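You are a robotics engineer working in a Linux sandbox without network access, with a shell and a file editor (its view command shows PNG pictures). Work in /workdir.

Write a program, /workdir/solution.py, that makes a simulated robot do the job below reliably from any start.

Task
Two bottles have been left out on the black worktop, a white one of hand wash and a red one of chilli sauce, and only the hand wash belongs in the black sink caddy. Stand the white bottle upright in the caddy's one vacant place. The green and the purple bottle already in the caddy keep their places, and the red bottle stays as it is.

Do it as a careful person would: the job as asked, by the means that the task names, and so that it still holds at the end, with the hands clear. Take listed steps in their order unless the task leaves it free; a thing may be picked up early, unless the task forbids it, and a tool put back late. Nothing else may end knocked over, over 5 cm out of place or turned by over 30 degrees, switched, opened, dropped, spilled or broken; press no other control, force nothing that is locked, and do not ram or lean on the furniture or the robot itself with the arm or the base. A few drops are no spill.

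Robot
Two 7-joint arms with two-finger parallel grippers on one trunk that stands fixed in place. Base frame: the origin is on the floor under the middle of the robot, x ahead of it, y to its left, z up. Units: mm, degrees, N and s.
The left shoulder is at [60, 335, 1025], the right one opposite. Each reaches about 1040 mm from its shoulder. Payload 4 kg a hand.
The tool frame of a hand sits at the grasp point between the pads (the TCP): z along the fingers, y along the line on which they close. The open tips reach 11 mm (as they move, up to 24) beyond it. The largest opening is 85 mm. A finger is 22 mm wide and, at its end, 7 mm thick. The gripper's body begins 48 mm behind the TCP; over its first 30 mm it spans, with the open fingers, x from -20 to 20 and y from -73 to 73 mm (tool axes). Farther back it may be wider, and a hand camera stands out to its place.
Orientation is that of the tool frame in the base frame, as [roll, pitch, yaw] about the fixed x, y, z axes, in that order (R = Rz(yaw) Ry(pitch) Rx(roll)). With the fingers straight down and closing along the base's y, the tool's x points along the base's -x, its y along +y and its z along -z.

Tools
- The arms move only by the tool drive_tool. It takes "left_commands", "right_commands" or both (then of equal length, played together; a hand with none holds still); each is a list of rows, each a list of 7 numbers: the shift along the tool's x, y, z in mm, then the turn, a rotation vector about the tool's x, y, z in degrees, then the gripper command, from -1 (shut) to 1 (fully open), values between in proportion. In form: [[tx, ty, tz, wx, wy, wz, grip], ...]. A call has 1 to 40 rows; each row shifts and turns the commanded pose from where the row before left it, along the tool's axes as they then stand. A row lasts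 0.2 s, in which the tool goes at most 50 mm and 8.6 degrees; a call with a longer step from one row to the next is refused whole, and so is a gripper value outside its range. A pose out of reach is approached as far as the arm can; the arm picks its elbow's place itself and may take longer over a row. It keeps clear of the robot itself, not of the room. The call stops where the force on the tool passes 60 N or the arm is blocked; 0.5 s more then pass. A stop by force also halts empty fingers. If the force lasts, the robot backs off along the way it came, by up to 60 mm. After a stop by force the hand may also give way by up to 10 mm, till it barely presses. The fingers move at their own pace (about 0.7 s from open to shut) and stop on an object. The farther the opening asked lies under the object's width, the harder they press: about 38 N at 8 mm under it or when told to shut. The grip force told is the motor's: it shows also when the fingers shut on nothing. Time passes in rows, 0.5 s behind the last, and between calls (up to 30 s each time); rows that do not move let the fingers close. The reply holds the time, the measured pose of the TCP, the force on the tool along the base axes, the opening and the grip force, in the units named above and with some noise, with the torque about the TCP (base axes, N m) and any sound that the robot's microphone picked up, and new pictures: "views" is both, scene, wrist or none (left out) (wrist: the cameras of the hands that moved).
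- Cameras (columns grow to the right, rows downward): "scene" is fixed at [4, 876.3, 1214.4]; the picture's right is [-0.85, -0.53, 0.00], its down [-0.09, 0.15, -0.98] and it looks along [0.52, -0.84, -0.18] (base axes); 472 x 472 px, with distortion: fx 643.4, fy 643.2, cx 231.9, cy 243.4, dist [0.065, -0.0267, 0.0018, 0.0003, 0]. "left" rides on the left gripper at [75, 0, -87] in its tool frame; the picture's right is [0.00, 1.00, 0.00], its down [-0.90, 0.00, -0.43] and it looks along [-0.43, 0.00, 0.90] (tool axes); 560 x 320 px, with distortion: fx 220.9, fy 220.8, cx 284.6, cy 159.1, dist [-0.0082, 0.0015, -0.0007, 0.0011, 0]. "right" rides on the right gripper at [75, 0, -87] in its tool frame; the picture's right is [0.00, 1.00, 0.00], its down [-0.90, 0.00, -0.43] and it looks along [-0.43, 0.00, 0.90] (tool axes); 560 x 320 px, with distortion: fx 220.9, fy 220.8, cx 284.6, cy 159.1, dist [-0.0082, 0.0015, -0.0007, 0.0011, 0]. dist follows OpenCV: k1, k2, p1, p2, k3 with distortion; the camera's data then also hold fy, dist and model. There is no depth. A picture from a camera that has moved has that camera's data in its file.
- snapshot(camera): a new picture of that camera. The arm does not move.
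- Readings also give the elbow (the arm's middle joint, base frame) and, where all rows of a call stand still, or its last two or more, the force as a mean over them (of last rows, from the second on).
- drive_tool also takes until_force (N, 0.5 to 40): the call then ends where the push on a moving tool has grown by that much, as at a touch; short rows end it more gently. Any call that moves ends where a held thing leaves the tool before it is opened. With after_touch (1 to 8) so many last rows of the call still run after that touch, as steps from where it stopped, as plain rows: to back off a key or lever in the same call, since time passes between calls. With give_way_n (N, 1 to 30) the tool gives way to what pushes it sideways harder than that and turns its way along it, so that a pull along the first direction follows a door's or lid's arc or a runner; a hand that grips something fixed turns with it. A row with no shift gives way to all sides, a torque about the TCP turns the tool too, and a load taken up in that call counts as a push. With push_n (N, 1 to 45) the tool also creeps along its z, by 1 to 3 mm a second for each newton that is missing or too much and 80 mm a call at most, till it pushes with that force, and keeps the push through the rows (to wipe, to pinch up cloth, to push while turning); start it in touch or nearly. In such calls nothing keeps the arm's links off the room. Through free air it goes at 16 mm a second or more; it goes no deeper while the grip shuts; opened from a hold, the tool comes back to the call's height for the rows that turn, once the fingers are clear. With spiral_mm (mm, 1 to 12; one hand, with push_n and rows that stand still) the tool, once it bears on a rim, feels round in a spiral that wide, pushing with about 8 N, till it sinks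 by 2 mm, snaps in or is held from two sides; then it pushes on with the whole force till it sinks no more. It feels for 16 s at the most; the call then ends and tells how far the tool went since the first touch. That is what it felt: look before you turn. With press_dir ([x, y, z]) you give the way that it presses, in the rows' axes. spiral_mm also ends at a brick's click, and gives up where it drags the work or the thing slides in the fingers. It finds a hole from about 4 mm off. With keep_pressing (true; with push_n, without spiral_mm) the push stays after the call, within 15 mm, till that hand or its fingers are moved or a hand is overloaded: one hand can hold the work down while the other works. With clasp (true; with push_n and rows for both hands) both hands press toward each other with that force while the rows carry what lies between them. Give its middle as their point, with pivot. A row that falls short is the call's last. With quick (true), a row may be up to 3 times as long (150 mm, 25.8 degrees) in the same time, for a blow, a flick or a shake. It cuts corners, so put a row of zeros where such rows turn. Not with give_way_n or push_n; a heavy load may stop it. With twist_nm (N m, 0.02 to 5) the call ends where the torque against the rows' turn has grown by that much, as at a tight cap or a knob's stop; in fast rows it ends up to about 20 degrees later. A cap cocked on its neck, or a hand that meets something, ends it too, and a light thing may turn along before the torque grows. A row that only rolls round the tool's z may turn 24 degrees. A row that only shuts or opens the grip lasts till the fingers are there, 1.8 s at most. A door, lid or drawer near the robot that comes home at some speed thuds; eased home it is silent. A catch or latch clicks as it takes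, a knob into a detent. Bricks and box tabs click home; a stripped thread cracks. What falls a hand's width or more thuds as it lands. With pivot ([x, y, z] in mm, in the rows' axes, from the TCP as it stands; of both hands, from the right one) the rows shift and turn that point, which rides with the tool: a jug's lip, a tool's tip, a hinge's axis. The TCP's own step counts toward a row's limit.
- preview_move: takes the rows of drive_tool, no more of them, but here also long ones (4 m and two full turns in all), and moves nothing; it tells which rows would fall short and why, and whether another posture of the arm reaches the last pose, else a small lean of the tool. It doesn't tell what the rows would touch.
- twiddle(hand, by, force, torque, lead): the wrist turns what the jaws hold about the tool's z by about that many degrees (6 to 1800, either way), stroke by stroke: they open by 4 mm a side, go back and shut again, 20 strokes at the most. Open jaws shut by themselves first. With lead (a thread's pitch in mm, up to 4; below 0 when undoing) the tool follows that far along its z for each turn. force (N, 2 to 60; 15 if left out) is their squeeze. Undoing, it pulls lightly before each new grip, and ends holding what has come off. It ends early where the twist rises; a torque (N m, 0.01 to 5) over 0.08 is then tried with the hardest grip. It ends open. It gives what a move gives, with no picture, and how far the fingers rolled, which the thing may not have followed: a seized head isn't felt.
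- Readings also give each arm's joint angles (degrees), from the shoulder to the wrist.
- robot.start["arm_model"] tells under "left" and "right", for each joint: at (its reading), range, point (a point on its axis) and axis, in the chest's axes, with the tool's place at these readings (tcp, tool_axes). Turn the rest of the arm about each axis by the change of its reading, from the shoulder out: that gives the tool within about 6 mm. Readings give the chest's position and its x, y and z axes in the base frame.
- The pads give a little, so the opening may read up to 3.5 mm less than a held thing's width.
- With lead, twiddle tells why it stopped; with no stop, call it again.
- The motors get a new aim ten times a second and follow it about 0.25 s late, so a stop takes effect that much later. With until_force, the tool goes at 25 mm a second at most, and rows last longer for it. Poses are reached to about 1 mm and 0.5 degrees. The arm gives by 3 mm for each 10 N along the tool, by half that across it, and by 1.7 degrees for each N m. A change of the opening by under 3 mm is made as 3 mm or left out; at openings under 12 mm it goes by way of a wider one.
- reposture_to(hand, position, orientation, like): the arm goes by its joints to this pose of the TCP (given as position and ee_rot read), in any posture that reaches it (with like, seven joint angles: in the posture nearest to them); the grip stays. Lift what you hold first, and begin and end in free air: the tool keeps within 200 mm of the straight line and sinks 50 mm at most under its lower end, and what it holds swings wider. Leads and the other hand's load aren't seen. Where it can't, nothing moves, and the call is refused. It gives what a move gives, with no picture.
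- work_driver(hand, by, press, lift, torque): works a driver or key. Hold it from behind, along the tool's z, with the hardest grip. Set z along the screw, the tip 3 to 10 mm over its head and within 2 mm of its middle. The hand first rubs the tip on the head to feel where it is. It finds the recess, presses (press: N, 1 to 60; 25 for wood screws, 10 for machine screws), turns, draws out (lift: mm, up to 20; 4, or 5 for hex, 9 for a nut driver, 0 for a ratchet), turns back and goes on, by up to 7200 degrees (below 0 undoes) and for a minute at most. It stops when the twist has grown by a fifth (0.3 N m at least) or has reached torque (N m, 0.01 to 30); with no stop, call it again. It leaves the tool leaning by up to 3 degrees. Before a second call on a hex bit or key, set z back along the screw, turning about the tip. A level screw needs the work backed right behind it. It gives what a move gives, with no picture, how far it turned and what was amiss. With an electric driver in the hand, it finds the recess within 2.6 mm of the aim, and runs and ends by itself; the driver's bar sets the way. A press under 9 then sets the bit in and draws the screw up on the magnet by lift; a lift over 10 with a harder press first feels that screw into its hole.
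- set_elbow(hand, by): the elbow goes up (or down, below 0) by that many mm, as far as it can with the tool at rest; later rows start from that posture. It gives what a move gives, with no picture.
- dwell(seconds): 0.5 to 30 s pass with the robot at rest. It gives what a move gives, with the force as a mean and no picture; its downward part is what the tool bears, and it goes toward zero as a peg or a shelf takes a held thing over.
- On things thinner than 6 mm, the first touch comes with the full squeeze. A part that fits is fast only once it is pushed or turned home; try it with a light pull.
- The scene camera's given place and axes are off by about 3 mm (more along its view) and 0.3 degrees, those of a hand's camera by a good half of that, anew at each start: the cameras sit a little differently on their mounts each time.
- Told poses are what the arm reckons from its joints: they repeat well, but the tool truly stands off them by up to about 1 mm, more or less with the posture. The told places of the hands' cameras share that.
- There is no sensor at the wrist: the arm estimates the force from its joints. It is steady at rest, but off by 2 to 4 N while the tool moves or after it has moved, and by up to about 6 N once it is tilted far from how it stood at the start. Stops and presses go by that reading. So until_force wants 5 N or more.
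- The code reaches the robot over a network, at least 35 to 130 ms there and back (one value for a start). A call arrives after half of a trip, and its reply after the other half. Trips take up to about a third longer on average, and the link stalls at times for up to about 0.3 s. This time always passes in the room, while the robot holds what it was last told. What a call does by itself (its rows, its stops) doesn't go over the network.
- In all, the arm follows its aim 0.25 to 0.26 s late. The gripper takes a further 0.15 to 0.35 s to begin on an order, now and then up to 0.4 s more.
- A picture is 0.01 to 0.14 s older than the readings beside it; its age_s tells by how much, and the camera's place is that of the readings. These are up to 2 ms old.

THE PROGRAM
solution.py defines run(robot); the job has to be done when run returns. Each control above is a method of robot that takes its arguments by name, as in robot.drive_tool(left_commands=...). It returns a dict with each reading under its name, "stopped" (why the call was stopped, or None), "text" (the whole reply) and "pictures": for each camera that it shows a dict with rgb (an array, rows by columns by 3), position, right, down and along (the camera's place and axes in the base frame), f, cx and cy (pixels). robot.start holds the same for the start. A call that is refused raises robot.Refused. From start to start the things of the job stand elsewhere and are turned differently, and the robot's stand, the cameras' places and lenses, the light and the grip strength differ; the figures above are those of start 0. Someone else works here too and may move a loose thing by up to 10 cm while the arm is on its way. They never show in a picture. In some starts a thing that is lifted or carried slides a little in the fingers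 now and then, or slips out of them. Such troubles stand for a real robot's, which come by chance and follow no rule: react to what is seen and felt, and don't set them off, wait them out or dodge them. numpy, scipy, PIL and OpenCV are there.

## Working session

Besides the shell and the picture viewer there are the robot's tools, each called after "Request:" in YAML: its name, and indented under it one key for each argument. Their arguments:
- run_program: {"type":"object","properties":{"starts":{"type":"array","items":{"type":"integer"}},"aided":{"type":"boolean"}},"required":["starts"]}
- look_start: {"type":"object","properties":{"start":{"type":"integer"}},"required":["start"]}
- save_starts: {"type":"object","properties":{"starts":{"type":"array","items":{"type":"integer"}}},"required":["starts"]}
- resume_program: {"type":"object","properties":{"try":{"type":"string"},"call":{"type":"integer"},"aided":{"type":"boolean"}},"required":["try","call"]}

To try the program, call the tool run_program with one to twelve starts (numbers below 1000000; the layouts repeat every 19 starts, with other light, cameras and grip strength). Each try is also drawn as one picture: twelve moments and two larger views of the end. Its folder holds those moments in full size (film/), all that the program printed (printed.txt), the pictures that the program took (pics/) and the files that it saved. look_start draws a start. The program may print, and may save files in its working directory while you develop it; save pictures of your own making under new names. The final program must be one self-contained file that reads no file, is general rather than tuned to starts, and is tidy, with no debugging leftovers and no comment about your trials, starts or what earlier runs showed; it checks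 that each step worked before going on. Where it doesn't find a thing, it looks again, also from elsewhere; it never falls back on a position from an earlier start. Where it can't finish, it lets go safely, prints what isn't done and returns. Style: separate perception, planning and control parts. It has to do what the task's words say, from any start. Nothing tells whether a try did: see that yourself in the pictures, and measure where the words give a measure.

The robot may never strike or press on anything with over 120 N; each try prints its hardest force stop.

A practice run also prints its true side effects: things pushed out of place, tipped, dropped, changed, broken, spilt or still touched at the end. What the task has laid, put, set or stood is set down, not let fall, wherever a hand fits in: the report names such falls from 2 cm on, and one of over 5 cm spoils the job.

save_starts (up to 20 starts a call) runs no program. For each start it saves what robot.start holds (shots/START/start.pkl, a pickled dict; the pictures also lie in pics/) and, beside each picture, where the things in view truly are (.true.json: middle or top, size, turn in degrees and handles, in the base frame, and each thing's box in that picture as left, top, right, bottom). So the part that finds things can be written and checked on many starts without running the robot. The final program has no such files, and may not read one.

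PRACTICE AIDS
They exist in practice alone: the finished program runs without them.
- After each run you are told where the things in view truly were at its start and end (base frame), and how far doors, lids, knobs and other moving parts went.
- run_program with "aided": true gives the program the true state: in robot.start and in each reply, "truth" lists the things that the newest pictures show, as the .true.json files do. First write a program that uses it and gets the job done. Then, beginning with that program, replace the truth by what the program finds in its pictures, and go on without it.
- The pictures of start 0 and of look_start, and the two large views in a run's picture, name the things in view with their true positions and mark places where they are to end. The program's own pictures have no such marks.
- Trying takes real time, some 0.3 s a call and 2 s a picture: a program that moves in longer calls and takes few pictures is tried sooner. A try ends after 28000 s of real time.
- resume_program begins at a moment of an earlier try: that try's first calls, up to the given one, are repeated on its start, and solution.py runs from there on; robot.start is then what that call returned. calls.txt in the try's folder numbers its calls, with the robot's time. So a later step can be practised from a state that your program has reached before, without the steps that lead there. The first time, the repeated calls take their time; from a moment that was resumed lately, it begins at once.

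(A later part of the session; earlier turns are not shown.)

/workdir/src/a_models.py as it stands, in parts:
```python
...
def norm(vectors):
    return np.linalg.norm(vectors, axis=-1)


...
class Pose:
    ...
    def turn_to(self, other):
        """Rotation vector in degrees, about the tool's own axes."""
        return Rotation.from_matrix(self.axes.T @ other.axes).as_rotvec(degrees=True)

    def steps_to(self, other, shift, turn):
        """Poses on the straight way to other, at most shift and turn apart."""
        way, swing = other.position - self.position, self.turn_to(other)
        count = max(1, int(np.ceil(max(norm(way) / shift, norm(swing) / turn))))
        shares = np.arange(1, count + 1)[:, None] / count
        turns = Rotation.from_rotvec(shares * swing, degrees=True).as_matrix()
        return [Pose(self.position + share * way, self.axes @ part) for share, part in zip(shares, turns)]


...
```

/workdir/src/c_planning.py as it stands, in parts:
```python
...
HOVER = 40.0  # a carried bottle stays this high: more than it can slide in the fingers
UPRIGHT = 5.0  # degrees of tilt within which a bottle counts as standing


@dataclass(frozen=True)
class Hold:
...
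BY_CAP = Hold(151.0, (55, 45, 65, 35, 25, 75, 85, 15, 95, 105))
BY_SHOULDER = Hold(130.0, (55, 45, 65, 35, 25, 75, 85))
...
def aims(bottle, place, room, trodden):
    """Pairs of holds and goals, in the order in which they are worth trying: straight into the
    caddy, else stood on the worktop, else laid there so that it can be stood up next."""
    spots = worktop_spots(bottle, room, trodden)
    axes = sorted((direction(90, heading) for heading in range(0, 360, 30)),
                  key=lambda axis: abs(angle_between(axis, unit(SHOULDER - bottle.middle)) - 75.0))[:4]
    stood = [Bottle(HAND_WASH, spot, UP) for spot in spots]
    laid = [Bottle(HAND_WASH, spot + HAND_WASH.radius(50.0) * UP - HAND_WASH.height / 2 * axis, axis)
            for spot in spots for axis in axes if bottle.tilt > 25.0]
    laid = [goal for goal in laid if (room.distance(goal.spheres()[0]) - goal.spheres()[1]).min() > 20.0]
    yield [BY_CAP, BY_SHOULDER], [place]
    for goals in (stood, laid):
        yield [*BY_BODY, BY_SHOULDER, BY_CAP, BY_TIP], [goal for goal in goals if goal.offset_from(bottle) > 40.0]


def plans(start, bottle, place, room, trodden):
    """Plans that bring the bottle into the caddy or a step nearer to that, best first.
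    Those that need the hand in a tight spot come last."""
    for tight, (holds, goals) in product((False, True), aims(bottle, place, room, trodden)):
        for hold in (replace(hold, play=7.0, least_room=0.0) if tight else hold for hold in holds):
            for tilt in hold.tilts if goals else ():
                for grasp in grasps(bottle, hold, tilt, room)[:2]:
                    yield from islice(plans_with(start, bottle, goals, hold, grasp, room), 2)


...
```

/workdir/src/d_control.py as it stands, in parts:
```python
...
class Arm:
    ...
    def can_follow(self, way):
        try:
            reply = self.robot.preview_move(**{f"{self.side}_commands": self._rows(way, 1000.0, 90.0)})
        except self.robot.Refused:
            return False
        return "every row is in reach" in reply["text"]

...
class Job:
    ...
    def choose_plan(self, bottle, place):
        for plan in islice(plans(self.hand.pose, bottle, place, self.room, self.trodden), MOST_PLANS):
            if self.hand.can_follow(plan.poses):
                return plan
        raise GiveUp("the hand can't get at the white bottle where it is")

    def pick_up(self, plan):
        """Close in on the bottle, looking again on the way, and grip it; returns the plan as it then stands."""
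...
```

```bash
cd /workdir && cat src/d_control.py; cat dev/build.sh; cat dev/drop.py; cat dev/tr.sh
```

```text
# ======================================================================
# Control: the arms, and the job step by step
# ======================================================================

FREE_SPEED, CARRY_SPEED, CLOSE_SPEED, TOUCH_SPEED = 220.0, 120.0, 80.0, 20.0  # mm/s
FREE_TURN, CARRY_TURN = 40.0, 30.0  # degrees/s
ROW_TIME, MOST_ROWS = 0.2, 40
TOUCH_FORCE = 6.0
EMPTY_GAP = 20.0  # shut fingers that read less than this hold no bottle
MOST_ROUNDS, MOST_PLANS = 16, 80

CLEAR_Z = 1050.0  # a hand this high passes over the two loose bottles
SAFE_Z = 1220.0  # above everything on the worktop
FIRST_LOOK = Pose.leaning((420, 150, 1230), 45, -10)
FIRST_LOOK_JOINTS = [30, -10, 0, 100, 15, 45, -30]  # elbow up, wrist far from its limits
SECOND_LOOK = Pose.leaning((560, 40, 1230), 55, -25)
FURTHER_LOOKS = [Pose.leaning((500, -50, 1230), 40, -25), Pose.leaning((660, 20, 1220), 45, -20),
                 Pose.leaning((600, 200, 1220), 40, -15), Pose.leaning((440, 40, 1220), 25, -10)]
RIGHT_POST = Pose.leaning((250, -195, 1170), -40, 215)


class Setback(Exception):
    """A step didn't work, and the job goes on from a fresh look."""


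class GiveUp(Exception):
    """The job can't be finished."""


class Arm:
    def __init__(self, robot, side):
        self.robot, self.side = robot, side
        self.reading = robot.start
        self.opening = FULL_GAP

    @property
    def pose(self):
        axes = Rotation.from_euler("xyz", self.reading[f"{self.side}_ee_rot"], degrees=True).as_matrix()
        return Pose(np.array(self.reading[f"{self.side}_position"], float), axes)

    @property
    def gap(self):
        return float(self.reading[f"{self.side}_finger_gap"])

    @property
    def holds(self):
        return self.opening == 0 and self.gap > EMPTY_GAP

    def _rows(self, way, shift, turn):
        poses = [self.pose]
        for pose in way:
            poses += poses[-1].steps_to(pose, shift, turn)
        grip = 2 * self.opening / FULL_GAP - 1
        return [[*(a.axes.T @ (b.position - a.position)).tolist(), *a.turn_to(b).tolist(), grip]
                for a, b in zip(poses, poses[1:])]

    def drive(self, way, speed, turn=FREE_TURN, **options):
        """Go through the poses; returns why the robot stopped, if it did."""
        rows = self._rows(way, speed * ROW_TIME, turn * ROW_TIME)
        for first in range(0, len(rows), MOST_ROWS):
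            self.reading = self.robot.drive_tool(**{f"{self.side}_commands": rows[first:first + MOST_ROWS]}, **options)
            if self.reading["stopped"]:
                return self.reading["stopped"]
        return None

    def follow(self, way, speed=FREE_SPEED, turn=FREE_TURN):
        """Go through the poses and make sure of arriving."""
        for rest in (way, way[-1:]):
            stopped = self.drive(rest, speed, turn)
            off, askew = norm(self.pose.position - way[-1].position), norm(self.pose.turn_to(way[-1]))
            if not stopped and off < 4.0 and askew < 2.0:
                return
            if stopped or off > 25.0 or askew > 10.0:
                break
        raise Setback(f"the {self.side} hand didn't arrive ({stopped or f'{off:.0f} mm and {askew:.0f} degrees off'})")

    def can_follow(self, way):
        try:
            reply = self.robot.preview_move(**{f"{self.side}_commands": self._rows(way, 1000.0, 90.0)})
        except self.robot.Refused:
            return False
        return "every row is in reach" in reply["text"]

    def reposture(self, pose, joints):
        orientation = Rotation.from_matrix(pose.axes).as_euler("xyz", degrees=True)
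        self.reading = self.robot.reposture_to(hand=self.side, position=pose.position.tolist(),
                                               orientation=orientation.tolist(), like=joints)

    def open_to(self, opening):
        self.opening = opening
        row = [0.0] * 6 + [2 * opening / FULL_GAP - 1]
        self.reading = self.robot.drive_tool(**{f"{self.side}_commands": [row]})

    def feel_down(self, depth):
        """Go down slowly until something bears against the hand; returns whether it did."""
        return bool(self.drive([self.pose.shifted(-depth * UP)], TOUCH_SPEED, until_force=TOUCH_FORCE))


class Job:
    def __init__(self, robot):
        self.robot = robot
        self.hand, self.watcher = Arm(robot, "left"), Arm(robot, "right")
        self.room = None
        self.trodden = []  # places on the worktop where the white bottle was seen to rest

    def run(self):
        self.take_posts()
        set_down = False
        for _ in range(MOST_ROUNDS):
            try:
                bottle, place = self.survey()
                if set_down and stands_in(bottle, place, self.room):
                    return
                set_down = False
                self.move_bottle(bottle, place)
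                set_down = True
            except Setback as setback:
                print(f"Looking again: {setback}.")
                self.let_go()
        raise GiveUp("it took too many tries")

    # ---- looking

    def take_posts(self):
        self.watcher.drive([Pose(RIGHT_POST.position, self.watcher.pose.axes), RIGHT_POST], FREE_SPEED)

    def look(self, arm):
        picture = self.robot.snapshot(camera=arm.side)["pictures"][arm.side]
        return View(picture, [arm_spheres(each.pose, each.gap) for each in (self.hand, self.watcher)])

    def look_from(self, pose):
        self.hand.follow([pose])
        return self.look(self.hand)

    def go_to_first_look(self):
        """Rise, and come to the first look in the posture from which the wrist can turn both ways."""
        self.hand.opening = min(self.hand.gap, FULL_GAP)
        if self.room is not None:
            risen = self.hand.pose.at_height(max(self.hand.pose.position[2], CLEAR_Z))
            way = route(risen, FIRST_LOOK, self.hand.gap, self.room)
            if way and self.hand.can_follow([risen, *way]):
                self.hand.drive([risen, *way], FREE_SPEED)
        if self.hand.pose.position[2] < SAFE_Z - 10.0:
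            self.hand.drive([self.hand.pose.at_height(SAFE_Z)], FREE_SPEED)
        self.hand.open_to(FULL_GAP)
        joints = np.array(self.hand.reading["left_joint angles"])
        if np.abs(joints - FIRST_LOOK_JOINTS).max() > 25.0:
            self.hand.reposture(FIRST_LOOK, FIRST_LOOK_JOINTS)

    def survey(self):
        """Find all things afresh; returns the white bottle and its place in the caddy."""
        self.go_to_first_look()
        views = [self.look_from(FIRST_LOOK), self.look_from(SECOND_LOOK)]
        caddy_view, missing = None, ""
        for further in [*FURTHER_LOOKS, None]:
            pair = find_caddy_bottles(views + ([caddy_view] if caddy_view else []))
            if pair and caddy_view is None:
                caddy_view = self.look_from(Pose.leaning(np.append(pair[0].foot[:2] + [-130, 25], 1190), 50, -25))
                pair = find_caddy_bottles(views + [caddy_view])
            caddy = pair and find_caddy(views[1:] + [caddy_view], *pair)
            missing = "the caddy with its two bottles"
            if caddy:
                latest = views[-3:] + [caddy_view, self.look(self.watcher)]
                self.room = Room(caddy, *pair, find_sauce(latest, caddy))
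                bottle, place = find_hand_wash(latest, self.room), vacant_place(self.room)
                if bottle and place and (self.room.sauce or further is None):
                    return settled(bottle, self.room), place
                missing = "the white bottle" if place else "a vacant place in the caddy"
            if further is not None:
                views.append(self.look_from(further))
        raise GiveUp(f"{missing} wasn't found from any side")

    # ---- moving the bottle

    def move_bottle(self, bottle, place):
        if self.room.caddy.outside(bottle.middle) > 0:
            self.trodden = self.trodden[:1] + [bottle.middle[:2]]
        plan = self.pick_up(self.choose_plan(bottle, place))
        try:
            place = self.line_up(plan, self.carry(plan))
        except Setback:
            self.check_grip()
            self.put_back(plan)
            raise
        self.set_down(place, plan.hold)

    def choose_plan(self, bottle, place):
        for plan in islice(plans(self.hand.pose, bottle, place, self.room, self.trodden), MOST_PLANS):
            if self.hand.can_follow(plan.poses):
                return plan
        raise GiveUp("the hand can't get at the white bottle where it is")

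    def pick_up(self, plan):
        """Close in on the bottle, looking again on the way, and grip it; returns the plan as it then stands."""
        self.hand.opening = plan.hold.gap
        self.hand.follow(plan.approach)
        try:
            plan = self.look_again(plan)
            self.hand.follow([plan.grasp.backed(STANDOFF / 2), plan.grasp], CLOSE_SPEED)
            plan = self.look_again(plan)
            if norm(self.hand.pose.position - plan.grasp.position) > 2.5:
                self.hand.follow([plan.grasp], CLOSE_SPEED)
            self.hand.open_to(0.0)
            if abs(self.hand.gap - plan.hold.width) > 7.0:
                raise Setback("the fingers didn't close on the bottle as meant")
        except Setback:
            self.hand.open_to(plan.hold.gap)
            self.hand.drive([plan.grasp.backed(STANDOFF)], CLOSE_SPEED)
            raise
        return replace(plan, grasp=self.hand.pose)

    def look_again(self, plan):
        """Make sure that the loose bottles are still where they were; returns the plan, refined."""
        views = [self.look(self.hand), self.look(self.watcher)]
        seen, support = confirm(plan.bottle, views, self.room, (2.0, 2.0))
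        shift = settled(seen, self.room).at(plan.hold.height) - plan.bottle.at(plan.hold.height)
        if support == 0 or norm(shift) > 12.0:
            raise Setback("the white bottle isn't where it was")
        sauce = find_sauce(views, self.room.caddy, self.room.sauce)
        if sauce is not self.room.sauce:
            self.room = replace(self.room, sauce=sauce)
            if clearance(plan.poses, plan.hold.gap, self.room).min() < plan.hold.least_room:
                raise Setback("the red bottle isn't where it was")
        return replace(plan, bottle=plan.bottle.shifted(shift), grasp=plan.grasp.shifted(shift))

    def check_grip(self):
        self.hand.open_to(0.0)
        if not self.hand.holds:
            raise Setback("the bottle slipped out of the fingers")

    def carry(self, plan):
        """Bring the bottle to hang above its goal; returns it as it is seen to hang."""
        place = placing_like(plan.place, plan.grasp, plan.bottle, plan.goal)
        lifted, above = plan.grasp.shifted(plan.lift), place.shifted(hover_height(plan.goal, self.room) * UP)
        way = route(lifted, above, plan.hold.width, self.room, load_spheres(plan.grasp, plan.bottle))
        self.hand.follow([lifted, *(way or plan.carry)], CARRY_SPEED, CARRY_TURN)
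        expected = plan.bottle.carried(plan.grasp, self.hand.pose)
        views = [self.look(self.hand), self.look(self.watcher)]
        held = find_held(expected, self.hand.pose, views, self.room) or expected
        if angle_between(held.axis, expected.axis) < 3.0:
            return expected.shifted(held.middle - expected.middle)
        return held

    def line_up(self, plan, held):
        """Bring the held bottle to just above its goal; returns the pose in which the hand sets it down."""
        pose = self.hand.pose
        place = placing_like(pose, pose, held, plan.goal)
        if clearance([place], plan.hold.gap, self.room)[0] < min(plan.hold.least_room, 2.0):
            options = placings(pose, held, plan.goal, plan.hold, self.room)
            if not options:
                raise Setback("the bottle has swung too far in the fingers")
            place = options[0]
        above = place.at_height(max(pose.position[2], place.position[2] + hover_height(plan.goal, self.room) - 20.0))
        self.hand.follow([above], CARRY_SPEED, CARRY_TURN)
        if not self.hand.holds:
            raise Setback("the fingers are empty")
        self.hand.follow([place.shifted(slide_room(place, plan.goal) * UP)], CARRY_SPEED)
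        return place

    def set_down(self, place, hold):
        """Lower the bottle until the floor bears it, then let go and leave."""
        for _ in range(4):
            before = self.hand.pose.position[2]
            touched = self.hand.feel_down(max(before - place.position[2], 0.0) + 12.0)
            now = self.hand.pose.position[2]
            if not (touched and self.hand.holds):
                break
            if now - place.position[2] < 4.0 or before - now < 2.0:
                self.release(hold)
                return
        self.check_grip()
        raise Setback("the bottle didn't meet the floor where it should")

    def release(self, hold):
        for _ in range(3):
            self.hand.open_to(hold.gap)
            if self.hand.gap > hold.gap - 4.0:
                break
        self.hand.follow([self.hand.pose.backed(STANDOFF)], CLOSE_SPEED)

    def put_back(self, plan):
        """Return the held bottle to where it was taken."""
        lifted = plan.grasp.shifted(plan.lift)
        way = route(self.hand.pose, lifted, plan.hold.width, self.room, load_spheres(plan.grasp, plan.bottle))
        if way is not None:
            self.hand.follow([*way, plan.grasp.shifted(HOVER * unit(plan.lift))], CARRY_SPEED, CARRY_TURN)
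            self.set_down(plan.grasp, plan.hold)

    def let_go(self):
        """If the hand still holds the bottle, lower it until it rests, and open."""
        if self.hand.holds:
            self.hand.feel_down(self.hand.pose.position[2] - WORKTOP_Z - 20.0)
            self.hand.open_to(min(self.hand.gap + 25.0, FULL_GAP))
            self.hand.drive([self.hand.pose.backed(STANDOFF)], CLOSE_SPEED)


def run(robot):
    job = Job(robot)
    try:
        job.run()
        print("Done: the hand wash stands in the caddy.")
    except (GiveUp, Setback, robot.Refused) as reason:
        job.let_go()
        print(f"Not done: the hand wash doesn't stand in the caddy, because {reason}.")
    job.hand.drive([job.hand.pose.at_height(SAFE_Z)], FREE_SPEED)
cd /workdir; cat src/*.py > solution.py; for f in "$@"; do cat dev/$f.py >> solution.py; done; python3 -c "import ast;ast.parse(open('solution.py').read())"

# ---- development: drop the bottle once, somewhere on the carry
def _prelude(p):
    real=p._r; state={'n':0}
    rng=np.random.default_rng(int(abs(real.start['pictures']['left']['position'][0]*1000+real.start['pictures']['scene']['position'][1]*100))%100000+SEED)
    class R:
        def __getattr__(s,n): return getattr(real,n)
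        def drive_tool(s,**k):
            rows=k.get('left_commands')
            if rows and len(rows)>5 and rows[0][6]==-1 and state['n']==0 and 'until_force' not in k:
                state['n']=1
                f=rng.uniform(*SHARE); n=max(3,int(round(f*len(rows)))); tilt=rng.uniform(*TILT); a=rng.uniform(0,2*np.pi)
                r=real.drive_tool(left_commands=rows[:n])
                A=Rotation.from_euler('xyz',r['left_ee_rot'],degrees=True).as_matrix()
                w=A.T@np.array([np.cos(a),np.sin(a),0])*tilt/5
                real.drive_tool(left_commands=[[0,0,0,*w,-1]]*5)
                real.drive_tool(left_commands=[[0,0,0,0,0,0,0.3]]*5)
                r=real.drive_tool(left_commands=[[0,0,0,0,0,0,-1]]*5)
                _TXT.append(f'   DROP share {f:.2f} tilt {tilt:.0f} az {np.degrees(a):.0f}')
                r['stopped']='the held thing left the tool (test)'
                return r
            return real.drive_tool(**k)
    p._r=R()
SEED=1; SHARE=(0.4,0.7); TILT=(35,42)
# short trace: sh dev/tr.sh run [first last]
grep -v "^   look [0-9]\|preview every" runs/$1/trace.txt | sed -e 's/drive_tool //' -e 's/stopped in row/ST/' -e 's/(left hand)//' -e 's/, /,/g' | cut -c1-${W:-230} | sed -n "${2:-1},${3:-400}p"
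```

```bash
cd /workdir && python3 - <<'EOF'
import re
p='src/c_planning.py'
s=open(p).read()
s=s.replace('''    yield [BY_CAP, BY_SHOULDER], [place]
    for goals in (stood, laid):
''','''    if bottle.tilt < STEEP:
        yield [BY_CAP, BY_SHOULDER], [place]
    for goals in (stood, laid):
''')
s=s.replace('''for spot in spots for axis in axes if bottle.tilt > 25.0]''','''for spot in spots for axis in axes if bottle.tilt > STEEP]''')
s=s.replace('''UPRIGHT = 5.0  # degrees of tilt within which a bottle counts as standing
''','''UPRIGHT = 5.0  # degrees of tilt within which a bottle counts as standing
STEEP = 28.0  # tilted by more, a bottle that is held near its top droops in the fingers
TIGHTER = ({}, {"play": 7.0, "least_room": 0.0}, {"play": 6.0, "least_room": -6.5})  # the last may graze a thing
''')
s=s.replace('''    for tight, (holds, goals) in product((False, True), aims(bottle, place, room, trodden)):
        for hold in (replace(hold, play=7.0, least_room=0.0) if tight else hold for hold in holds):
''','''    for margins, (holds, goals) in product(TIGHTER, aims(bottle, place, room, trodden)):
        for hold in (replace(hold, **margins) for hold in holds):
''')
open(p,'w').write(s)
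EOF
cat dev/t4.py; cat dev/t3.py; cat dev/hook.py
```

```text
exec(open('dev/off.py').read())
B=lambda s,x,y,z:Bottle(s,np.array([x,y,z],float),UP)
for c,mid,tilt,az in (((781,-175),(697.2,-171.3,890.8),52.5,77),((831,-225),(738.3,-220.7,891.1),52.3,107)):
    room=Room(Caddy(np.array(c,float),0),B(CLEANER,c[0]-3,c[1]+10,824),B(DISH_SOAP,c[0]+83,c[1]+10,824),None)
    ax=direction(tilt,az); b=Bottle(HAND_WASH,np.array(mid)-85*ax,ax); print(b.at(151),b.at(170))
    for hold in (BY_TIP,BY_CAP,BY_SHOULDER,*BY_BODY[:2]):
        hold=replace(hold,play=7.,least_room=-50.)
        for tilt in sorted(hold.tilts):
            gs=grasps(b,hold,tilt,room)
            if gs:
                cl=[min(clearance([g,g.backed(16),g.backed(40),g.backed(80),g.shifted(32*UP),g.shifted(80*UP),g.shifted(160*UP)],hold.gap,room).min(),clearance([g],hold.width,room)[0]) for g in gs]
                g=gs[np.argmax(cl)]
                if max(cl)>-7: print('  ',hold.height,tilt,len(gs),g.axes[:,2].round(2),clearance([g,g.backed(16),g.backed(40),g.backed(80),g.shifted(80*UP),g.shifted(160*UP)],hold.gap,room).round(),round(norm(g.position-309*g.axes[:,2]-SHOULDER)))
exec(open('dev/off.py').read())
import collections
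from multiprocessing import Pool
def mk(rng):
    cx=rng.choice([731,781,831]); cy=rng.choice([-175,-225])
    B=lambda s,x,y,z:Bottle(s,np.array([x,y,z],float),UP)
    return Room(Caddy(np.array([cx,cy],float),0.),B(CLEANER,cx-3,cy+10,824),B(DISH_SOAP,cx+83,cy+10,824),B(CHILLI_SAUCE,cx-rng.uniform(100,290),cy+rng.uniform(230,400),820)),cx,cy
def state(seed):
    rng=np.random.default_rng(seed); kind=['in','out','lying','stand'][seed%4]
    while True:
        room,cx,cy=mk(rng); az=rng.uniform(0,360)
        if kind=='in': f=np.array([cx+rng.uniform(-110,-20),cy+rng.uniform(-60,60),824])
        else: f=np.array([cx+rng.uniform(-260,-20),cy+rng.uniform(-70,260),820])
        if (room.caddy.outside(f)<0)!=(kind=='in'): continue
        def at(t): return Bottle(HAND_WASH,f+UP*25*np.sin(np.radians(t)),direction(t,az))
        free=lambda b:room.distance(np.vstack(b.hulls()+[b.at(np.arange(10,140,5.))[:,None].__add__(HAND_WASH.radius(np.arange(10,140,5.))[:,None,None]*spokes(b.axis,16)).reshape(-1,3)])).min()>0
        if kind=='stand':
            if free(at(0)) and room.distance(f+100*UP)<70: return kind,room,at(0)
            continue
        if kind=='lying':
            b=at(90)
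            if free(b) and b.at(170)[0]<cx+20: return kind,room,b
            continue
        if not free(at(0)): continue
        t=0
        while t<90 and free(at(t+1)): t+=1
        if 22<t<80: return kind,room,at(t)
def test(seed):
    kind,room,b=state(seed); place=vacant_place(room); t=time.time()
    start=Pose.leaning(np.append(room.cleaner.foot[:2]+[-130,25],1190),50,-25)
    p=next(plans(start,b,place,room,[room.caddy.centre+[-70,220]]),None)
    res='none' if p is None else ('caddy' if p.goal is place else 'stood' if p.goal.tilt<5 else 'laid')+f' h{p.hold.height:.0f}'
    return seed,kind,res,time.time()-t,(b.middle-[*room.caddy.centre,820]).round().tolist(),round(b.tilt),round(np.degrees(np.arctan2(b.axis[1],b.axis[0])))
if __name__=='__main__':
    with Pool() as P: R=P.map(test,range(int(sys.argv[1])),1)
    for k in ['in','out','lying','stand']:
        print(k,dict(collections.Counter(r[2] for r in R if r[1]==k)),'max t %.1f'%max(r[3] for r in R if r[1]==k))
    for r in [r for r in R if r[2]=='none'][:int(sys.argv[2]) if len(sys.argv)>2 else 0]: print(r[0],r[1],*r[4:])


# ---- development logging
import pickle as _pk, time as _tm, traceback as _tb
_LOG=[]; _TXT=[]
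_run=run
class _Proxy:
    def __init__(s,r): s._r=r; s.start=r.start; s.Refused=r.Refused; s.truth=None; s.t=0
    def __getattr__(s,n):
        f=getattr(s._r,n)
        def g(**k):
            r=f(**k); s.truth=r.get('truth',s.truth)
            w=[t for t in (s.truth or []) if t['name']=='hand wash bottle']
            w=(w[0]['centre'],w[0]['tilt']) if w else ''
            if 'left_position' in r:
                s.t=r['time']; side='right' if 'right_commands' in k else 'left'
                _TXT.append(f"{r['time']:.1f} {n} {side} {r[side+'_position']} {r[side+'_ee_rot']} gap {r[side+'_finger_gap']} Fz {r[side+'_ft_force'][2]} q {np.round(r[side+'_joint angles']).astype(int).tolist()} el {np.round(r[side+'_elbow']).astype(int).tolist()} {w} {(r['stopped'] or '')[:70]}")
            elif n=='preview_move': _TXT.append('   preview '+r['text'][:150])
            return r
        return g
def _fmt(x):
    if isinstance(x,Bottle): return f"B(mid {x.middle.round(1).tolist()} tilt {x.tilt:.1f} az {np.degrees(np.arctan2(x.axis[1],x.axis[0])):.0f})"
    if isinstance(x,Caddy): return f"C({x.centre.round(1).tolist()} {x.yaw:.1f})"
    if isinstance(x,Pose): return f"P({x.position.round().tolist()} z {x.axes[:,2].round(2).tolist()} x {x.axes[:,0].round(2).tolist()})"
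    if isinstance(x,Plan): return f"Plan(h {x.hold.height}/{x.hold.play} b {_fmt(x.bottle)} goal {_fmt(x.goal)} grasp {_fmt(x.grasp)} place {_fmt(x.place)} lift {x.lift.round().tolist()} carry {[p.position.round().tolist() for p in x.carry]})"
    if isinstance(x,(tuple,list)): return '('+', '.join(map(_fmt,x))+')'
    return str(x)
def _wrap(ns,name):
    f=ns[name] if isinstance(ns,dict) else getattr(ns,name)
    def g(*a,**k):
        t=_tm.process_time(); r=f(*a,**k); _TXT.append(f"   {name} [{_tm.process_time()-t:.1f}s] -> {_fmt(r)}"); return r
    ns.__setitem__(name,g) if isinstance(ns,dict) else setattr(ns,name,g)
for _n in ('find_caddy_bottles','find_caddy','find_sauce','find_hand_wash','find_held','vacant_place'): _wrap(globals(),_n)
_wrap(Job,'choose_plan')
_la=Job.look_again
def _la2(s,p):
    r=_la(s,p); _TXT.append('   look_again '+_fmt(r.bottle)); return r
Job.look_again=_la2
_look=Job.look
def _look2(s,arm):
    pic=s.robot.snapshot(camera=arm.side)["pictures"][arm.side]
    hands=[arm_spheres(e.pose,e.gap) for e in (s.hand,s.watcher)]
    import sys
    _LOG.append(dict(pic=pic,hands=hands,truth=s.robot.truth,side=arm.side,t=s.robot.t,by=sys._getframe(1).f_code.co_name,pose=(s.hand.pose.position,s.hand.pose.axes)))
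    _TXT.append(f"   look {len(_LOG)-1} {arm.side}")
    return View(pic,hands)
Job.look=_look2
def run(robot):
    p=_Proxy(robot)
    try:
        if '_prelude' in globals(): _prelude(p)
        _run(p)
    finally:
        open('trace.txt','w').write('\n'.join(_TXT)+'\n'); _pk.dump(_LOG,open('log.pkl','wb'))
```

```bash
cd /workdir && sh dev/build.sh hook && time python3 dev/t3.py 200 20; nproc
```

```text
in {'stood h161': 21, 'none': 6, 'caddy h151': 16, 'stood h151': 5, 'stood h130': 2} max t 2.7
out {'caddy h130': 2, 'stood h72': 40, 'stood h95': 2, 'stood h40': 2, 'caddy h151': 3, 'stood h161': 1} max t 0.7
lying {'stood h72': 29, 'stood h95': 7, 'laid h72': 7, 'stood h130': 3, 'stood h40': 1, 'none': 3} max t 2.0
stand {'caddy h151': 50} max t 0.2
4 in [-16.0, -50.0, 78.0] 50 -15
56 in [-37.0, -40.0, 90.0] 29 -6
72 in [-17.0, -51.0, 83.0] 44 -13
92 in [-56.0, -21.0, 92.0] 25 -28
122 lying [-41.0, 179.0, 25.0] 90 75
140 in [-33.0, -51.0, 90.0] 31 -23
160 in [-37.0, -44.0, 86.0] 38 -41
166 lying [-24.0, 236.0, 25.0] 90 83
178 lying [-188.0, 41.0, 25.0] 90 -86
2
real	0m36.787s
user	1m11.555s
sys	0m0.079s
```

Request:
resume_program:
  try: "012_start2"
  call: 23
  aided: true

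```text
start 2: the program ran to its end; ended at 539 s after 280 calls; force stops 0; side effects: none; picture: runs/016_start2/film.png
truly, at the start (base frame, mm): hand wash bottle middle [735.0, 44.0, 905.0], turned 118.0 degrees; chilli sauce bottle cap middle [549.0, 181.0, 1000.0], turned to -0.0 degrees (shut 0.0, open 150.0); chilli sauce bottle middle [550.0, 180.0, 907.0], turned -90.0 degrees; kitchen cleaner bottle middle [778.0, -165.0, 966.0], turned -160.0 degrees; sink caddy middle [781.0, -175.0, 882.0], turned -90.0 degrees; dish soap bottle pump middle [857.0, -144.0, 1124.0], slid to -0.0 (shut 0.0, open 16.0)
truly, at the end (base frame, mm): hand wash bottle middle [735.0, -204.0, 882.0], turned 79.0 degrees; dish soap bottle pump middle [874.0, -172.0, 1124.0], slid to -0.0 (shut 0.0, open 16.0); kitchen cleaner bottle middle [800.0, -197.0, 966.0], turned -158.0 degrees; dish soap bottle middle [883.0, -193.0, 956.0], turned -158.0 degrees; sink caddy middle [799.0, -205.0, 882.0], turned -88.0 degrees; chilli sauce bottle cap middle [549.0, 181.0, 1000.0], turned to -0.0 degrees (shut 0.0, open 150.0)
truly, parts that move: chilli sauce bottle cap turns from 0 (shut) to 150 (open) degrees: -0 at the start, -0 to -0 on the way, -0 at the end; dish soap bottle pump slides from 0 (shut) to 16 (open) mm: -0 at the start, -0 to -0 on the way, -0 at the end; sink tap lever turns from 0 (shut) to 50 (open) degrees: 0 at the start, 0 to 0 on the way, 0 at the end
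Looking again: the white bottle isn't where it was.
Looking again: the left hand didn't arrive (6 mm and 1 degrees off).
Looking again: the left hand didn't arrive (12 mm and 1 degrees off).
Looking again: the white bottle isn't where it was.
Looking again: the white bottle isn't where it was.
Looking again: the white bottle isn't where it was.
Looking again: the white bottle isn't where it was.
Looking again: the white bottle isn't where it was.
Looking again: the white bottle isn't where it was.
Looking again: the white bottle isn't where it was.
Looking again: the white bottle isn't where it was.
Looking again: the white bottle isn't where it was.
Looking again: the white bottle isn't where it was.
Looking again: the white bottle isn't where it was.
Looking again: the white bottle isn't where it was.
Looking again: the white bottle isn't where it was.
Not done: the hand wash doesn't stand in the caddy, because it took too many tries.
```

```bash
cd /workdir && W=330 sh dev/tr.sh 016_start2 1 80
```

```text
37.1 right [250.2,-195.1,1169.8] [-179.7,40.1,-144.9] gap 85.1 Fz -0.8 q [43,-41,1,119,6,62,172] el [-136,-522,1344] ([696.0,-172.0,893.0],53) 
38.5 left [709.2,-47.5,1220.8] [116.2,-46.9,46.8] gap 0.0 Fz 0.9 q [54,24,28,87,22,0,-74] el [167,196,1409] ([696.0,-172.0,893.0],53) 
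40.4 left [709.5,-46.5,1220.4] [116.1,-46.9,46.9] gap 85.1 Fz 0.8 q [54,24,29,87,22,0,-74] el [167,196,1409] ([696.0,-172.0,893.0],53) 
44.0 reposture_to left [419.7,150.4,1230.3] [-180.0,-45.2,-10.1] gap 85.1 Fz 2.4 q [30,-16,-9,102,22,55,-36] el [-36,392,1430] ([696.0,-172.0,893.0],53) 
44.8 left [420.1,150.2,1230.2] [-180.0,-45.2,-10.1] gap 85.1 Fz 2.2 q [30,-16,-9,102,22,55,-36] el [-35,392,1430] ([696.0,-172.0,893.0],53) 
46.6 left [561.1,40.5,1229.0] [179.8,-54.4,-24.4] gap 85.1 Fz 1.8 q [30,2,-4,94,15,30,-19] el [77,326,1445] ([696.0,-172.0,893.0],53) 
   find_caddy_bottles [0.2s] -> (B(mid [774.0,-161.2,966.5] tilt 0.0 az 72),B(mid [859.4,-161.1,956.5] tilt 0.0 az 54))
48.8 left [642.2,-137.3,1189.1] [179.9,-50.1,-25.2] gap 85.1 Fz 2.1 q [43,29,-4,62,25,44,-31] el [215,195,1392] ([696.0,-172.0,893.0],53) 
   find_caddy_bottles [0.2s] -> (B(mid [776.1,-163.8,966.4] tilt 0.0 az -160),B(mid [860.1,-163.9,956.4] tilt 0.0 az -143))
   find_caddy [0.3s] -> C([781.1,-172.8] 0.4)
   find_sauce [0.1s] -> B(mid [552.0,181.0,913.0] tilt 0.0 az 0)
   find_hand_wash [9.4s] -> B(mid [697.3,-171.3,891.0] tilt 52.3 az 77)
   vacant_place [0.0s] -> B(mid [701.1,-169.0,909.0] tilt 0.0 az 0)
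   choose_plan [1.6s] -> Plan(h 161.0/6.0 b B(mid [697.3,-171.3,891.0] tilt 52.3 az 77) goal B(mid [610.1,40.1,905.0] tilt 0.0 az 0) grasp P([706.0,-106.0,941.0] z [0.56,-0.7,-0.43] x [0.81,0.39,0.43]) place P([605.0,44.0,987.0] z [0.59,-0.39,-0.71] x [0.59,-0.39,0.71]) lift [0.0,25.0,164.0] carry [[655.0,-19.0,1166.0],[605.0,44
62.8 left [661.9,-48.9,976.8] [119.0,-25.7,25.5] gap 45.2 Fz 0.7 q [-9,49,-49,102,9,-15,-29] el [371,389,1302] ([696.0,-172.0,893.0],53) 
   find_sauce [0.0s] -> B(mid [552.0,181.0,913.0] tilt 0.0 az 0)
   look_again B(mid [694.6,-171.7,890.7] tilt 52.3 az 77)
65.0 left [703.2,-106.4,944.4] [118.3,-26.0,25.3] gap 46.5 Fz 8.2 q [0,57,-45,90,8,-14,-27] el [409,338,1259] ([709.0,-191.0,893.0],53) 
66.3 left [703.8,-107.1,943.3] [118.3,-26.0,25.3] gap 45.9 Fz 3.6 q [0,57,-45,90,8,-14,-27] el [410,338,1259] ([709.0,-191.0,893.0],54) 
67.9 left [656.8,-50.9,974.4] [118.7,-25.4,25.4] gap 45.2 Fz 1.7 q [-10,50,-50,103,9,-16,-28] el [372,390,1300] ([709.0,-191.0,893.0],54) 
71.1 left [421.2,150.7,1230.0] [179.7,-44.9,-9.8] gap 45.2 Fz 1.5 q [-24,-23,-38,101,-11,52,-4] el [-96,268,1411] ([709.0,-191.0,893.0],54) 
72.5 left [421.2,150.8,1229.9] [179.7,-44.8,-9.8] gap 85.1 Fz 1.5 q [-24,-23,-38,101,-11,53,-4] el [-95,268,1411] ([709.0,-191.0,893.0],54) 
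75.7 reposture_to left [419.7,149.9,1230.1] [180.0,-44.9,-10.1] gap 85.1 Fz 1.4 q [29,-15,-10,102,22,55,-36] el [-36,390,1430] ([709.0,-191.0,893.0],54) 
76.5 left [420.2,150.3,1230.1] [180.0,-44.9,-10.1] gap 85.1 Fz 1.8 q [29,-15,-10,102,22,55,-36] el [-36,390,1430] ([709.0,-191.0,893.0],54) 
78.3 left [561.4,40.3,1230.4] [-179.5,-55.1,-25.2] gap 85.1 Fz 0.6 q [29,2,-5,95,17,30,-20] el [76,327,1445] ([709.0,-191.0,893.0],54) 
   find_caddy_bottles [0.2s] -> (B(mid [782.5,-174.9,966.5] tilt 0.0 az 46),B(mid [867.3,-168.9,956.5] tilt 0.0 az 74))
80.3 left [651.7,-150.2,1190.9] [179.7,-50.0,-24.5] gap 85.1 Fz 1.7 q [42,32,-5,57,26,46,-32] el [227,184,1382] ([709.0,-191.0,893.0],54) 
   find_caddy_bottles [0.2s] -> (B(mid [785.8,-178.3,966.4] tilt 0.0 az -166),B(mid [867.5,-171.9,956.4] tilt 0.0 az 128))
   find_caddy [0.3s] -> C([790.4,-186.5] 4.4)
   find_sauce [0.1s] -> B(mid [550.0,179.0,913.0] tilt 0.0 az 0)
   find_hand_wash [9.7s] -> B(mid [708.7,-190.5,891.8] tilt 51.7 az 78)
   vacant_place [0.0s] -> B(mid [710.3,-188.4,909.0] tilt 0.0 az 0)
   choose_plan [1.5s] -> Plan(h 161.0/6.0 b B(mid [708.7,-190.5,891.8] tilt 51.7 az 78) goal B(mid [613.5,31.2,905.0] tilt 0.0 az 0) grasp P([716.0,-126.0,943.0] z [0.58,-0.69,-0.44] x [0.8,0.4,0.44]) place P([608.0,35.0,987.0] z [0.6,-0.37,-0.71] x [0.6,-0.37,0.71]) lift [0.0,25.0,164.0] carry [[673.0,-47.0,1167.0],[608.0,35.0,
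94.4 left [670.1,-71.1,978.0] [119.2,-26.1,26.3] gap 45.2 Fz 0.8 q [-3,48,-43,99,11,-16,-35] el [368,353,1311] ([709.0,-191.0,893.0],54) 
   find_sauce [0.0s] -> B(mid [550.0,179.0,913.0] tilt 0.0 az 0)
   look_again B(mid [706.7,-188.4,889.5] tilt 51.7 az 78)
96.7 left [714.0,-117.3,942.7] [119.6,-26.2,26.4] gap 47.9 Fz 7.0 q [5,55,-39,87,9,-13,-34] el [402,307,1269] ([718.0,-201.0,892.0],54) 
98.1 left [715.3,-117.7,940.9] [119.7,-26.1,26.8] gap 50.5 Fz 8.2 q [6,55,-38,87,9,-13,-34] el [402,304,1269] ([719.0,-201.0,892.0],55) 
99.0 left [715.4,-117.7,940.9] [119.7,-26.1,26.8] gap 50.5 Fz 8.0 q [6,55,-38,87,9,-13,-34] el [402,303,1269] ([719.0,-201.0,892.0],55) 
101.1 left [664.7,-80.0,972.0] [118.2,-25.4,26.2] gap 45.5 Fz 0.9 q [-3,49,-44,100,11,-17,-34] el [375,352,1303] ([719.0,-201.0,892.0],55) 
104.2 left [419.7,151.2,1229.3] [180.0,-45.3,-10.2] gap 45.5 Fz 1.9 q [-16,-21,-34,102,-5,51,-10] el [-92,294,1416] ([719.0,-201.0,892.0],55) 
105.7 left [419.7,150.9,1229.0] [179.9,-45.3,-10.2] gap 85.1 Fz 2.0 q [-16,-21,-34,102,-5,51,-10] el [-92,295,1416] ([719.0,-201.0,892.0],55) 
108.5 reposture_to left [420.2,150.1,1230.1] [179.9,-45.1,-10.2] gap 85.1 Fz 2.1 q [29,-16,-10,102,22,54,-36] el [-37,390,1430] ([719.0,-201.0,892.0],55) 
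109.4 left [420.2,150.2,1230.1] [179.8,-45.1,-9.6] gap 85.1 Fz 2.2 q [29,-15,-10,102,22,55,-36] el [-37,389,1430] ([719.0,-201.0,892.0],55) 
111.1 left [559.9,40.1,1229.2] [-179.6,-54.5,-25.1] gap 85.1 Fz 0.7 q [29,2,-5,94,16,30,-19] el [77,327,1445] ([719.0,-201.0,892.0],55) 
   find_caddy_bottles [0.2s] -> (B(mid [789.5,-184.5,966.5] tilt 0.0 az 30),B(mid [874.7,-178.2,956.5] tilt 0.0 az 72))
113.3 left [659.3,-160.5,1191.5] [179.7,-50.2,-24.9] gap 85.1 Fz 1.7 q [43,34,-5,54,26,47,-31] el [235,175,1375] ([719.0,-201.0,892.0],55) 
   find_caddy_bottles [0.2s] -> (B(mid [792.1,-187.6,966.3] tilt 0.0 az 179),B(mid [875.6,-181.1,956.4] tilt 0.0 az 178))
   find_caddy [0.3s] -> C([798.2,-196.6] 4.9)
   find_sauce [0.1s] -> B(mid [554.0,181.0,913.0] tilt 0.0 az 0)
   find_hand_wash [10.0s] -> B(mid [719.4,-200.0,892.1] tilt 50.9 az 77)
   vacant_place [0.0s] -> B(mid [718.1,-198.9,909.0] tilt 0.0 az 0)
   choose_plan [1.7s] -> Plan(h 161.0/6.0 b B(mid [719.4,-200.0,892.1] tilt 50.9 az 77) goal B(mid [628.8,-4.4,905.0] tilt 0.0 az 0) grasp P([728.0,-136.0,944.0] z [0.56,-0.7,-0.45] x [0.81,0.37,0.45]) place P([623.0,-1.0,987.0] z [0.59,-0.39,-0.71] x [0.59,-0.39,0.71]) lift [0.0,25.0,164.0] carry [[676.0,-56.0,1168.0],[623.0,-1
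128.4 left [681.8,-80.9,979.0] [120.3,-26.7,24.2] gap 45.2 Fz -0.2 q [-3,50,-45,95,9,-11,-30] el [376,354,1301] ([719.0,-201.0,892.0],55) 
   find_sauce [0.0s] -> B(mid [554.0,181.0,913.0] tilt 0.0 az 0)
   look_again B(mid [717.2,-194.5,888.7] tilt 50.9 az 77)
130.6 left [730.5,-120.3,943.9] [120.2,-27.0,25.4] gap 47.5 Fz 5.5 q [5,57,-40,83,8,-10,-30] el [409,309,1259] ([738.0,-204.0,884.0],62) 
132.0 left [731.7,-120.8,941.5] [120.2,-27.1,25.2] gap 49.5 Fz 6.5 q [5,57,-40,83,8,-10,-29] el [411,308,1256] ([738.0,-204.0,884.0],62) 
132.8 left [731.8,-120.8,941.4] [120.2,-27.1,25.3] gap 49.5 Fz 6.3 q [5,57,-40,83,8,-10,-29] el [411,308,1256] ([738.0,-204.0,884.0],62) 
135.2 left [672.1,-92.8,973.0] [119.1,-25.5,23.4] gap 45.5 Fz 0.3 q [-3,52,-47,95,10,-12,-30] el [385,357,1290] ([735.0,-204.0,882.0],64) 
138.2 left [420.2,150.5,1230.0] [179.6,-45.1,-9.9] gap 45.5 Fz 1.0 q [-14,-21,-34,101,-3,51,-12] el [-88,300,1418] ([735.0,-204.0,882.0],64) 
139.4 left [420.6,150.7,1229.5] [179.7,-45.1,-9.9] gap 85.1 Fz 1.1 q [-14,-20,-34,101,-3,51,-12] el [-88,300,1418] ([735.0,-204.0,882.0],64) 
142.2 reposture_to left [419.9,149.7,1229.4] [179.8,-44.7,-10.1] gap 85.1 Fz 2.6 q [30,-15,-9,102,22,55,-36] el [-35,390,1430] ([735.0,-204.0,882.0],64) 
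143.0 left [420.5,150.4,1230.4] [180.0,-45.4,-9.7] gap 85.1 Fz 1.3 q [29,-16,-10,102,23,55,-37] el [-37,390,1430] ([735.0,-204.0,882.0],64) 
145.2 left [559.7,39.6,1229.0] [-179.7,-55.0,-25.1] gap 85.1 Fz 0.9 q [29,2,-5,95,16,29,-19] el [76,327,1445] ([735.0,-204.0,882.0],64) 
   find_caddy_bottles [0.2s] -> (B(mid [796.4,-192.3,966.5] tilt 0.0 az 56),B(mid [876.9,-188.6,956.5] tilt 0.0 az 44))
147.3 left [665.2,-167.5,1189.6] [179.8,-49.5,-24.9] gap 85.1 Fz 1.6 q [43,36,-6,50,25,49,-30] el [244,167,1366] ([735.0,-204.0,882.0],64) 
   find_caddy_bottles [0.2s] -> (B(mid [799.2,-195.5,966.4] tilt 0.0 az -170),B(mid [878.4,-192.4,956.4] tilt 0.0 az -164))
   find_caddy [0.2s] -> C([800.1,-203.0] 2.3)
   find_sauce [0.1s] -> B(mid [552.0,181.0,913.0] tilt 0.0 az 0)
   find_hand_wash [9.7s] -> B(mid [736.5,-203.8,879.0] tilt 63.7 az 60)
   vacant_place [0.0s] -> B(mid [722.1,-202.3,909.0] tilt 0.0 az 0)
   choose_plan [1.4s] -> Plan(h 161.0/6.0 b B(mid [736.5,-203.8,879.0] tilt 63.7 az 60) goal B(mid [631.6,-5.3,905.0] tilt 0.0 az 0) grasp P([768.0,-137.0,916.0] z [0.29,-0.9,-0.31] x [0.93,0.19,0.31]) place P([626.0,-2.0,987.0] z [0.61,-0.36,-0.71] x [0.61,-0.36,0.71]) lift [0.0,25.0,165.0] carry [[683.0,-46.0,1140.0],[626.0,-2
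162.3 left [747.1,-66.6,941.7] [109.2,-18.8,11.3] gap 45.2 Fz -1.3 q [-15,79,-70,68,-5,23,14] el [456,444,1109] ([735.0,-204.0,882.0],64) 
164.3 left [747.9,-65.1,941.8] [109.3,-18.9,11.3] gap 45.2 Fz -0.9 q [-15,79,-70,67,-5,23,14] el [456,445,1109] ([735.0,-204.0,882.0],64) 
165.1 left [744.6,-64.7,940.8] [109.2,-17.9,11.3] gap 45.2 Fz 0.8 q [-15,79,-69,68,-6,23,13] el [455,446,1110] ([735.0,-204.0,882.0],64) 
168.6 left [418.6,149.5,1228.9] [179.6,-45.3,-9.6] gap 45.2 Fz 0.4 q [-32,-27,-40,102,-20,54,3] el [-106,233,1399] ([735.0,-204.0,882.0],64) 
169.9 left [419.1,149.4,1228.7] [179.9,-45.2,-9.7] gap 85.1 Fz 0.7 q [-33,-26,-40,102,-19,54,3] el [-105,232,1400] ([735.0,-204.0,882.0],64) 
173.4 reposture_to left [420.1,149.9,1229.8] [179.8,-44.7,-9.6] gap 85.1 Fz 0.5 q [28,-15,-10,101,22,55,-36] el [-36,388,1430] ([735.0,-204.0,882.0],64) 
174.3 left [420.0,150.0,1230.3] [-180.0,-45.4,-10.3] gap 85.1 Fz 0.9 q [29,-16,-10,102,22,54,-36] el [-38,390,1430] ([735.0,-204.0,882.0],64) 
```

View /workdir/runs/016_start2/film.png

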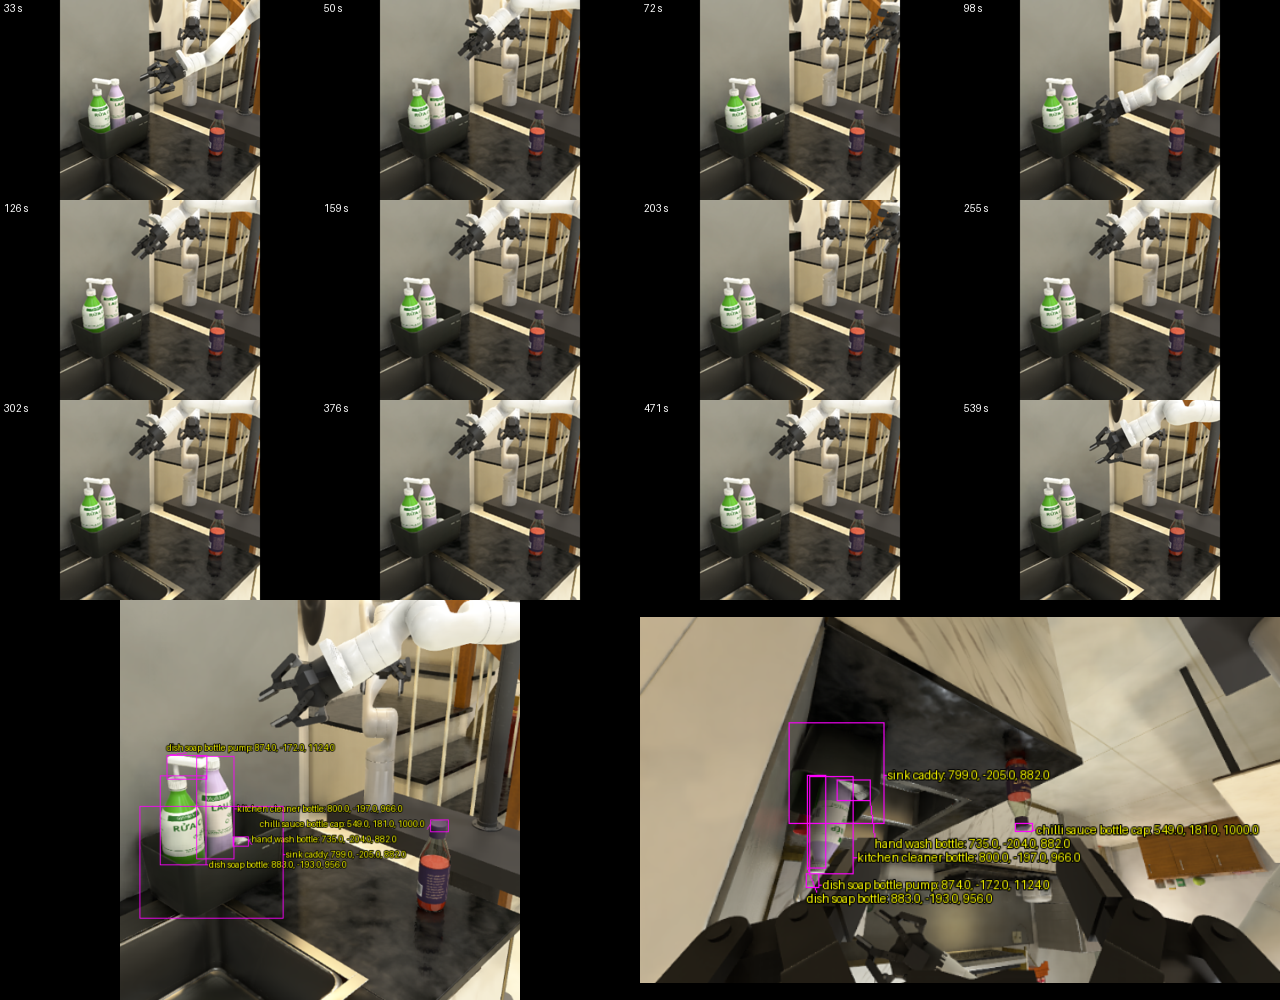

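```bash
cd /workdir && python3 - <<'EOF'
p='src/c_planning.py'
s=open(p).read()
s=s.replace('''TIGHTER = ({}, {"play": 7.0, "least_room": 0.0}, {"play": 6.0, "least_room": -6.5})  # the last may graze a thing
''','')
s=s.replace('''    for margins, (holds, goals) in product(TIGHTER, aims(bottle, place, room, trodden)):
        for hold in (replace(hold, **margins) for hold in holds):
''','''    for tight, (holds, goals) in product((False, True), aims(bottle, place, room, trodden)):
        for hold in (replace(hold, play=7.0, least_room=0.0) if tight else hold for hold in holds):
''')
open(p,'w').write(s)

p='src/a_models.py'
s=open(p).read()
s=s.replace('''    def steps_to(self, other, shift, turn):''','''    def near(self, other, shift, turn):
        return norm(other.position - self.position) < shift and norm(self.turn_to(other)) < turn

    def steps_to(self, other, shift, turn):''')
open(p,'w').write(s)

p='src/d_control.py'
s=open(p).read()
s=s.replace('''        self.trodden = []  # places on the worktop where the white bottle was seen to rest
''','''        self.trodden = []  # places on the worktop where the white bottle was seen to rest
        self.missed = []  # grasps that didn't get the bottle
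''')
s=s.replace('''        plan = self.pick_up(self.choose_plan(bottle, place))
        try:
''','''        plan = self.choose_plan(bottle, place)
        try:
            plan = self.pick_up(plan)
        except Setback:
            self.missed.append(plan.grasp)
            raise
        try:
''')
s=s.replace('''            if self.hand.can_follow(plan.poses):
''','''            if not any(plan.grasp.near(grasp, 8.0, 15.0) for grasp in self.missed) and self.hand.can_follow(plan.poses):
''')
open(p,'w').write(s)
EOF
sh dev/build.sh hook
```

```text
(no output)
```

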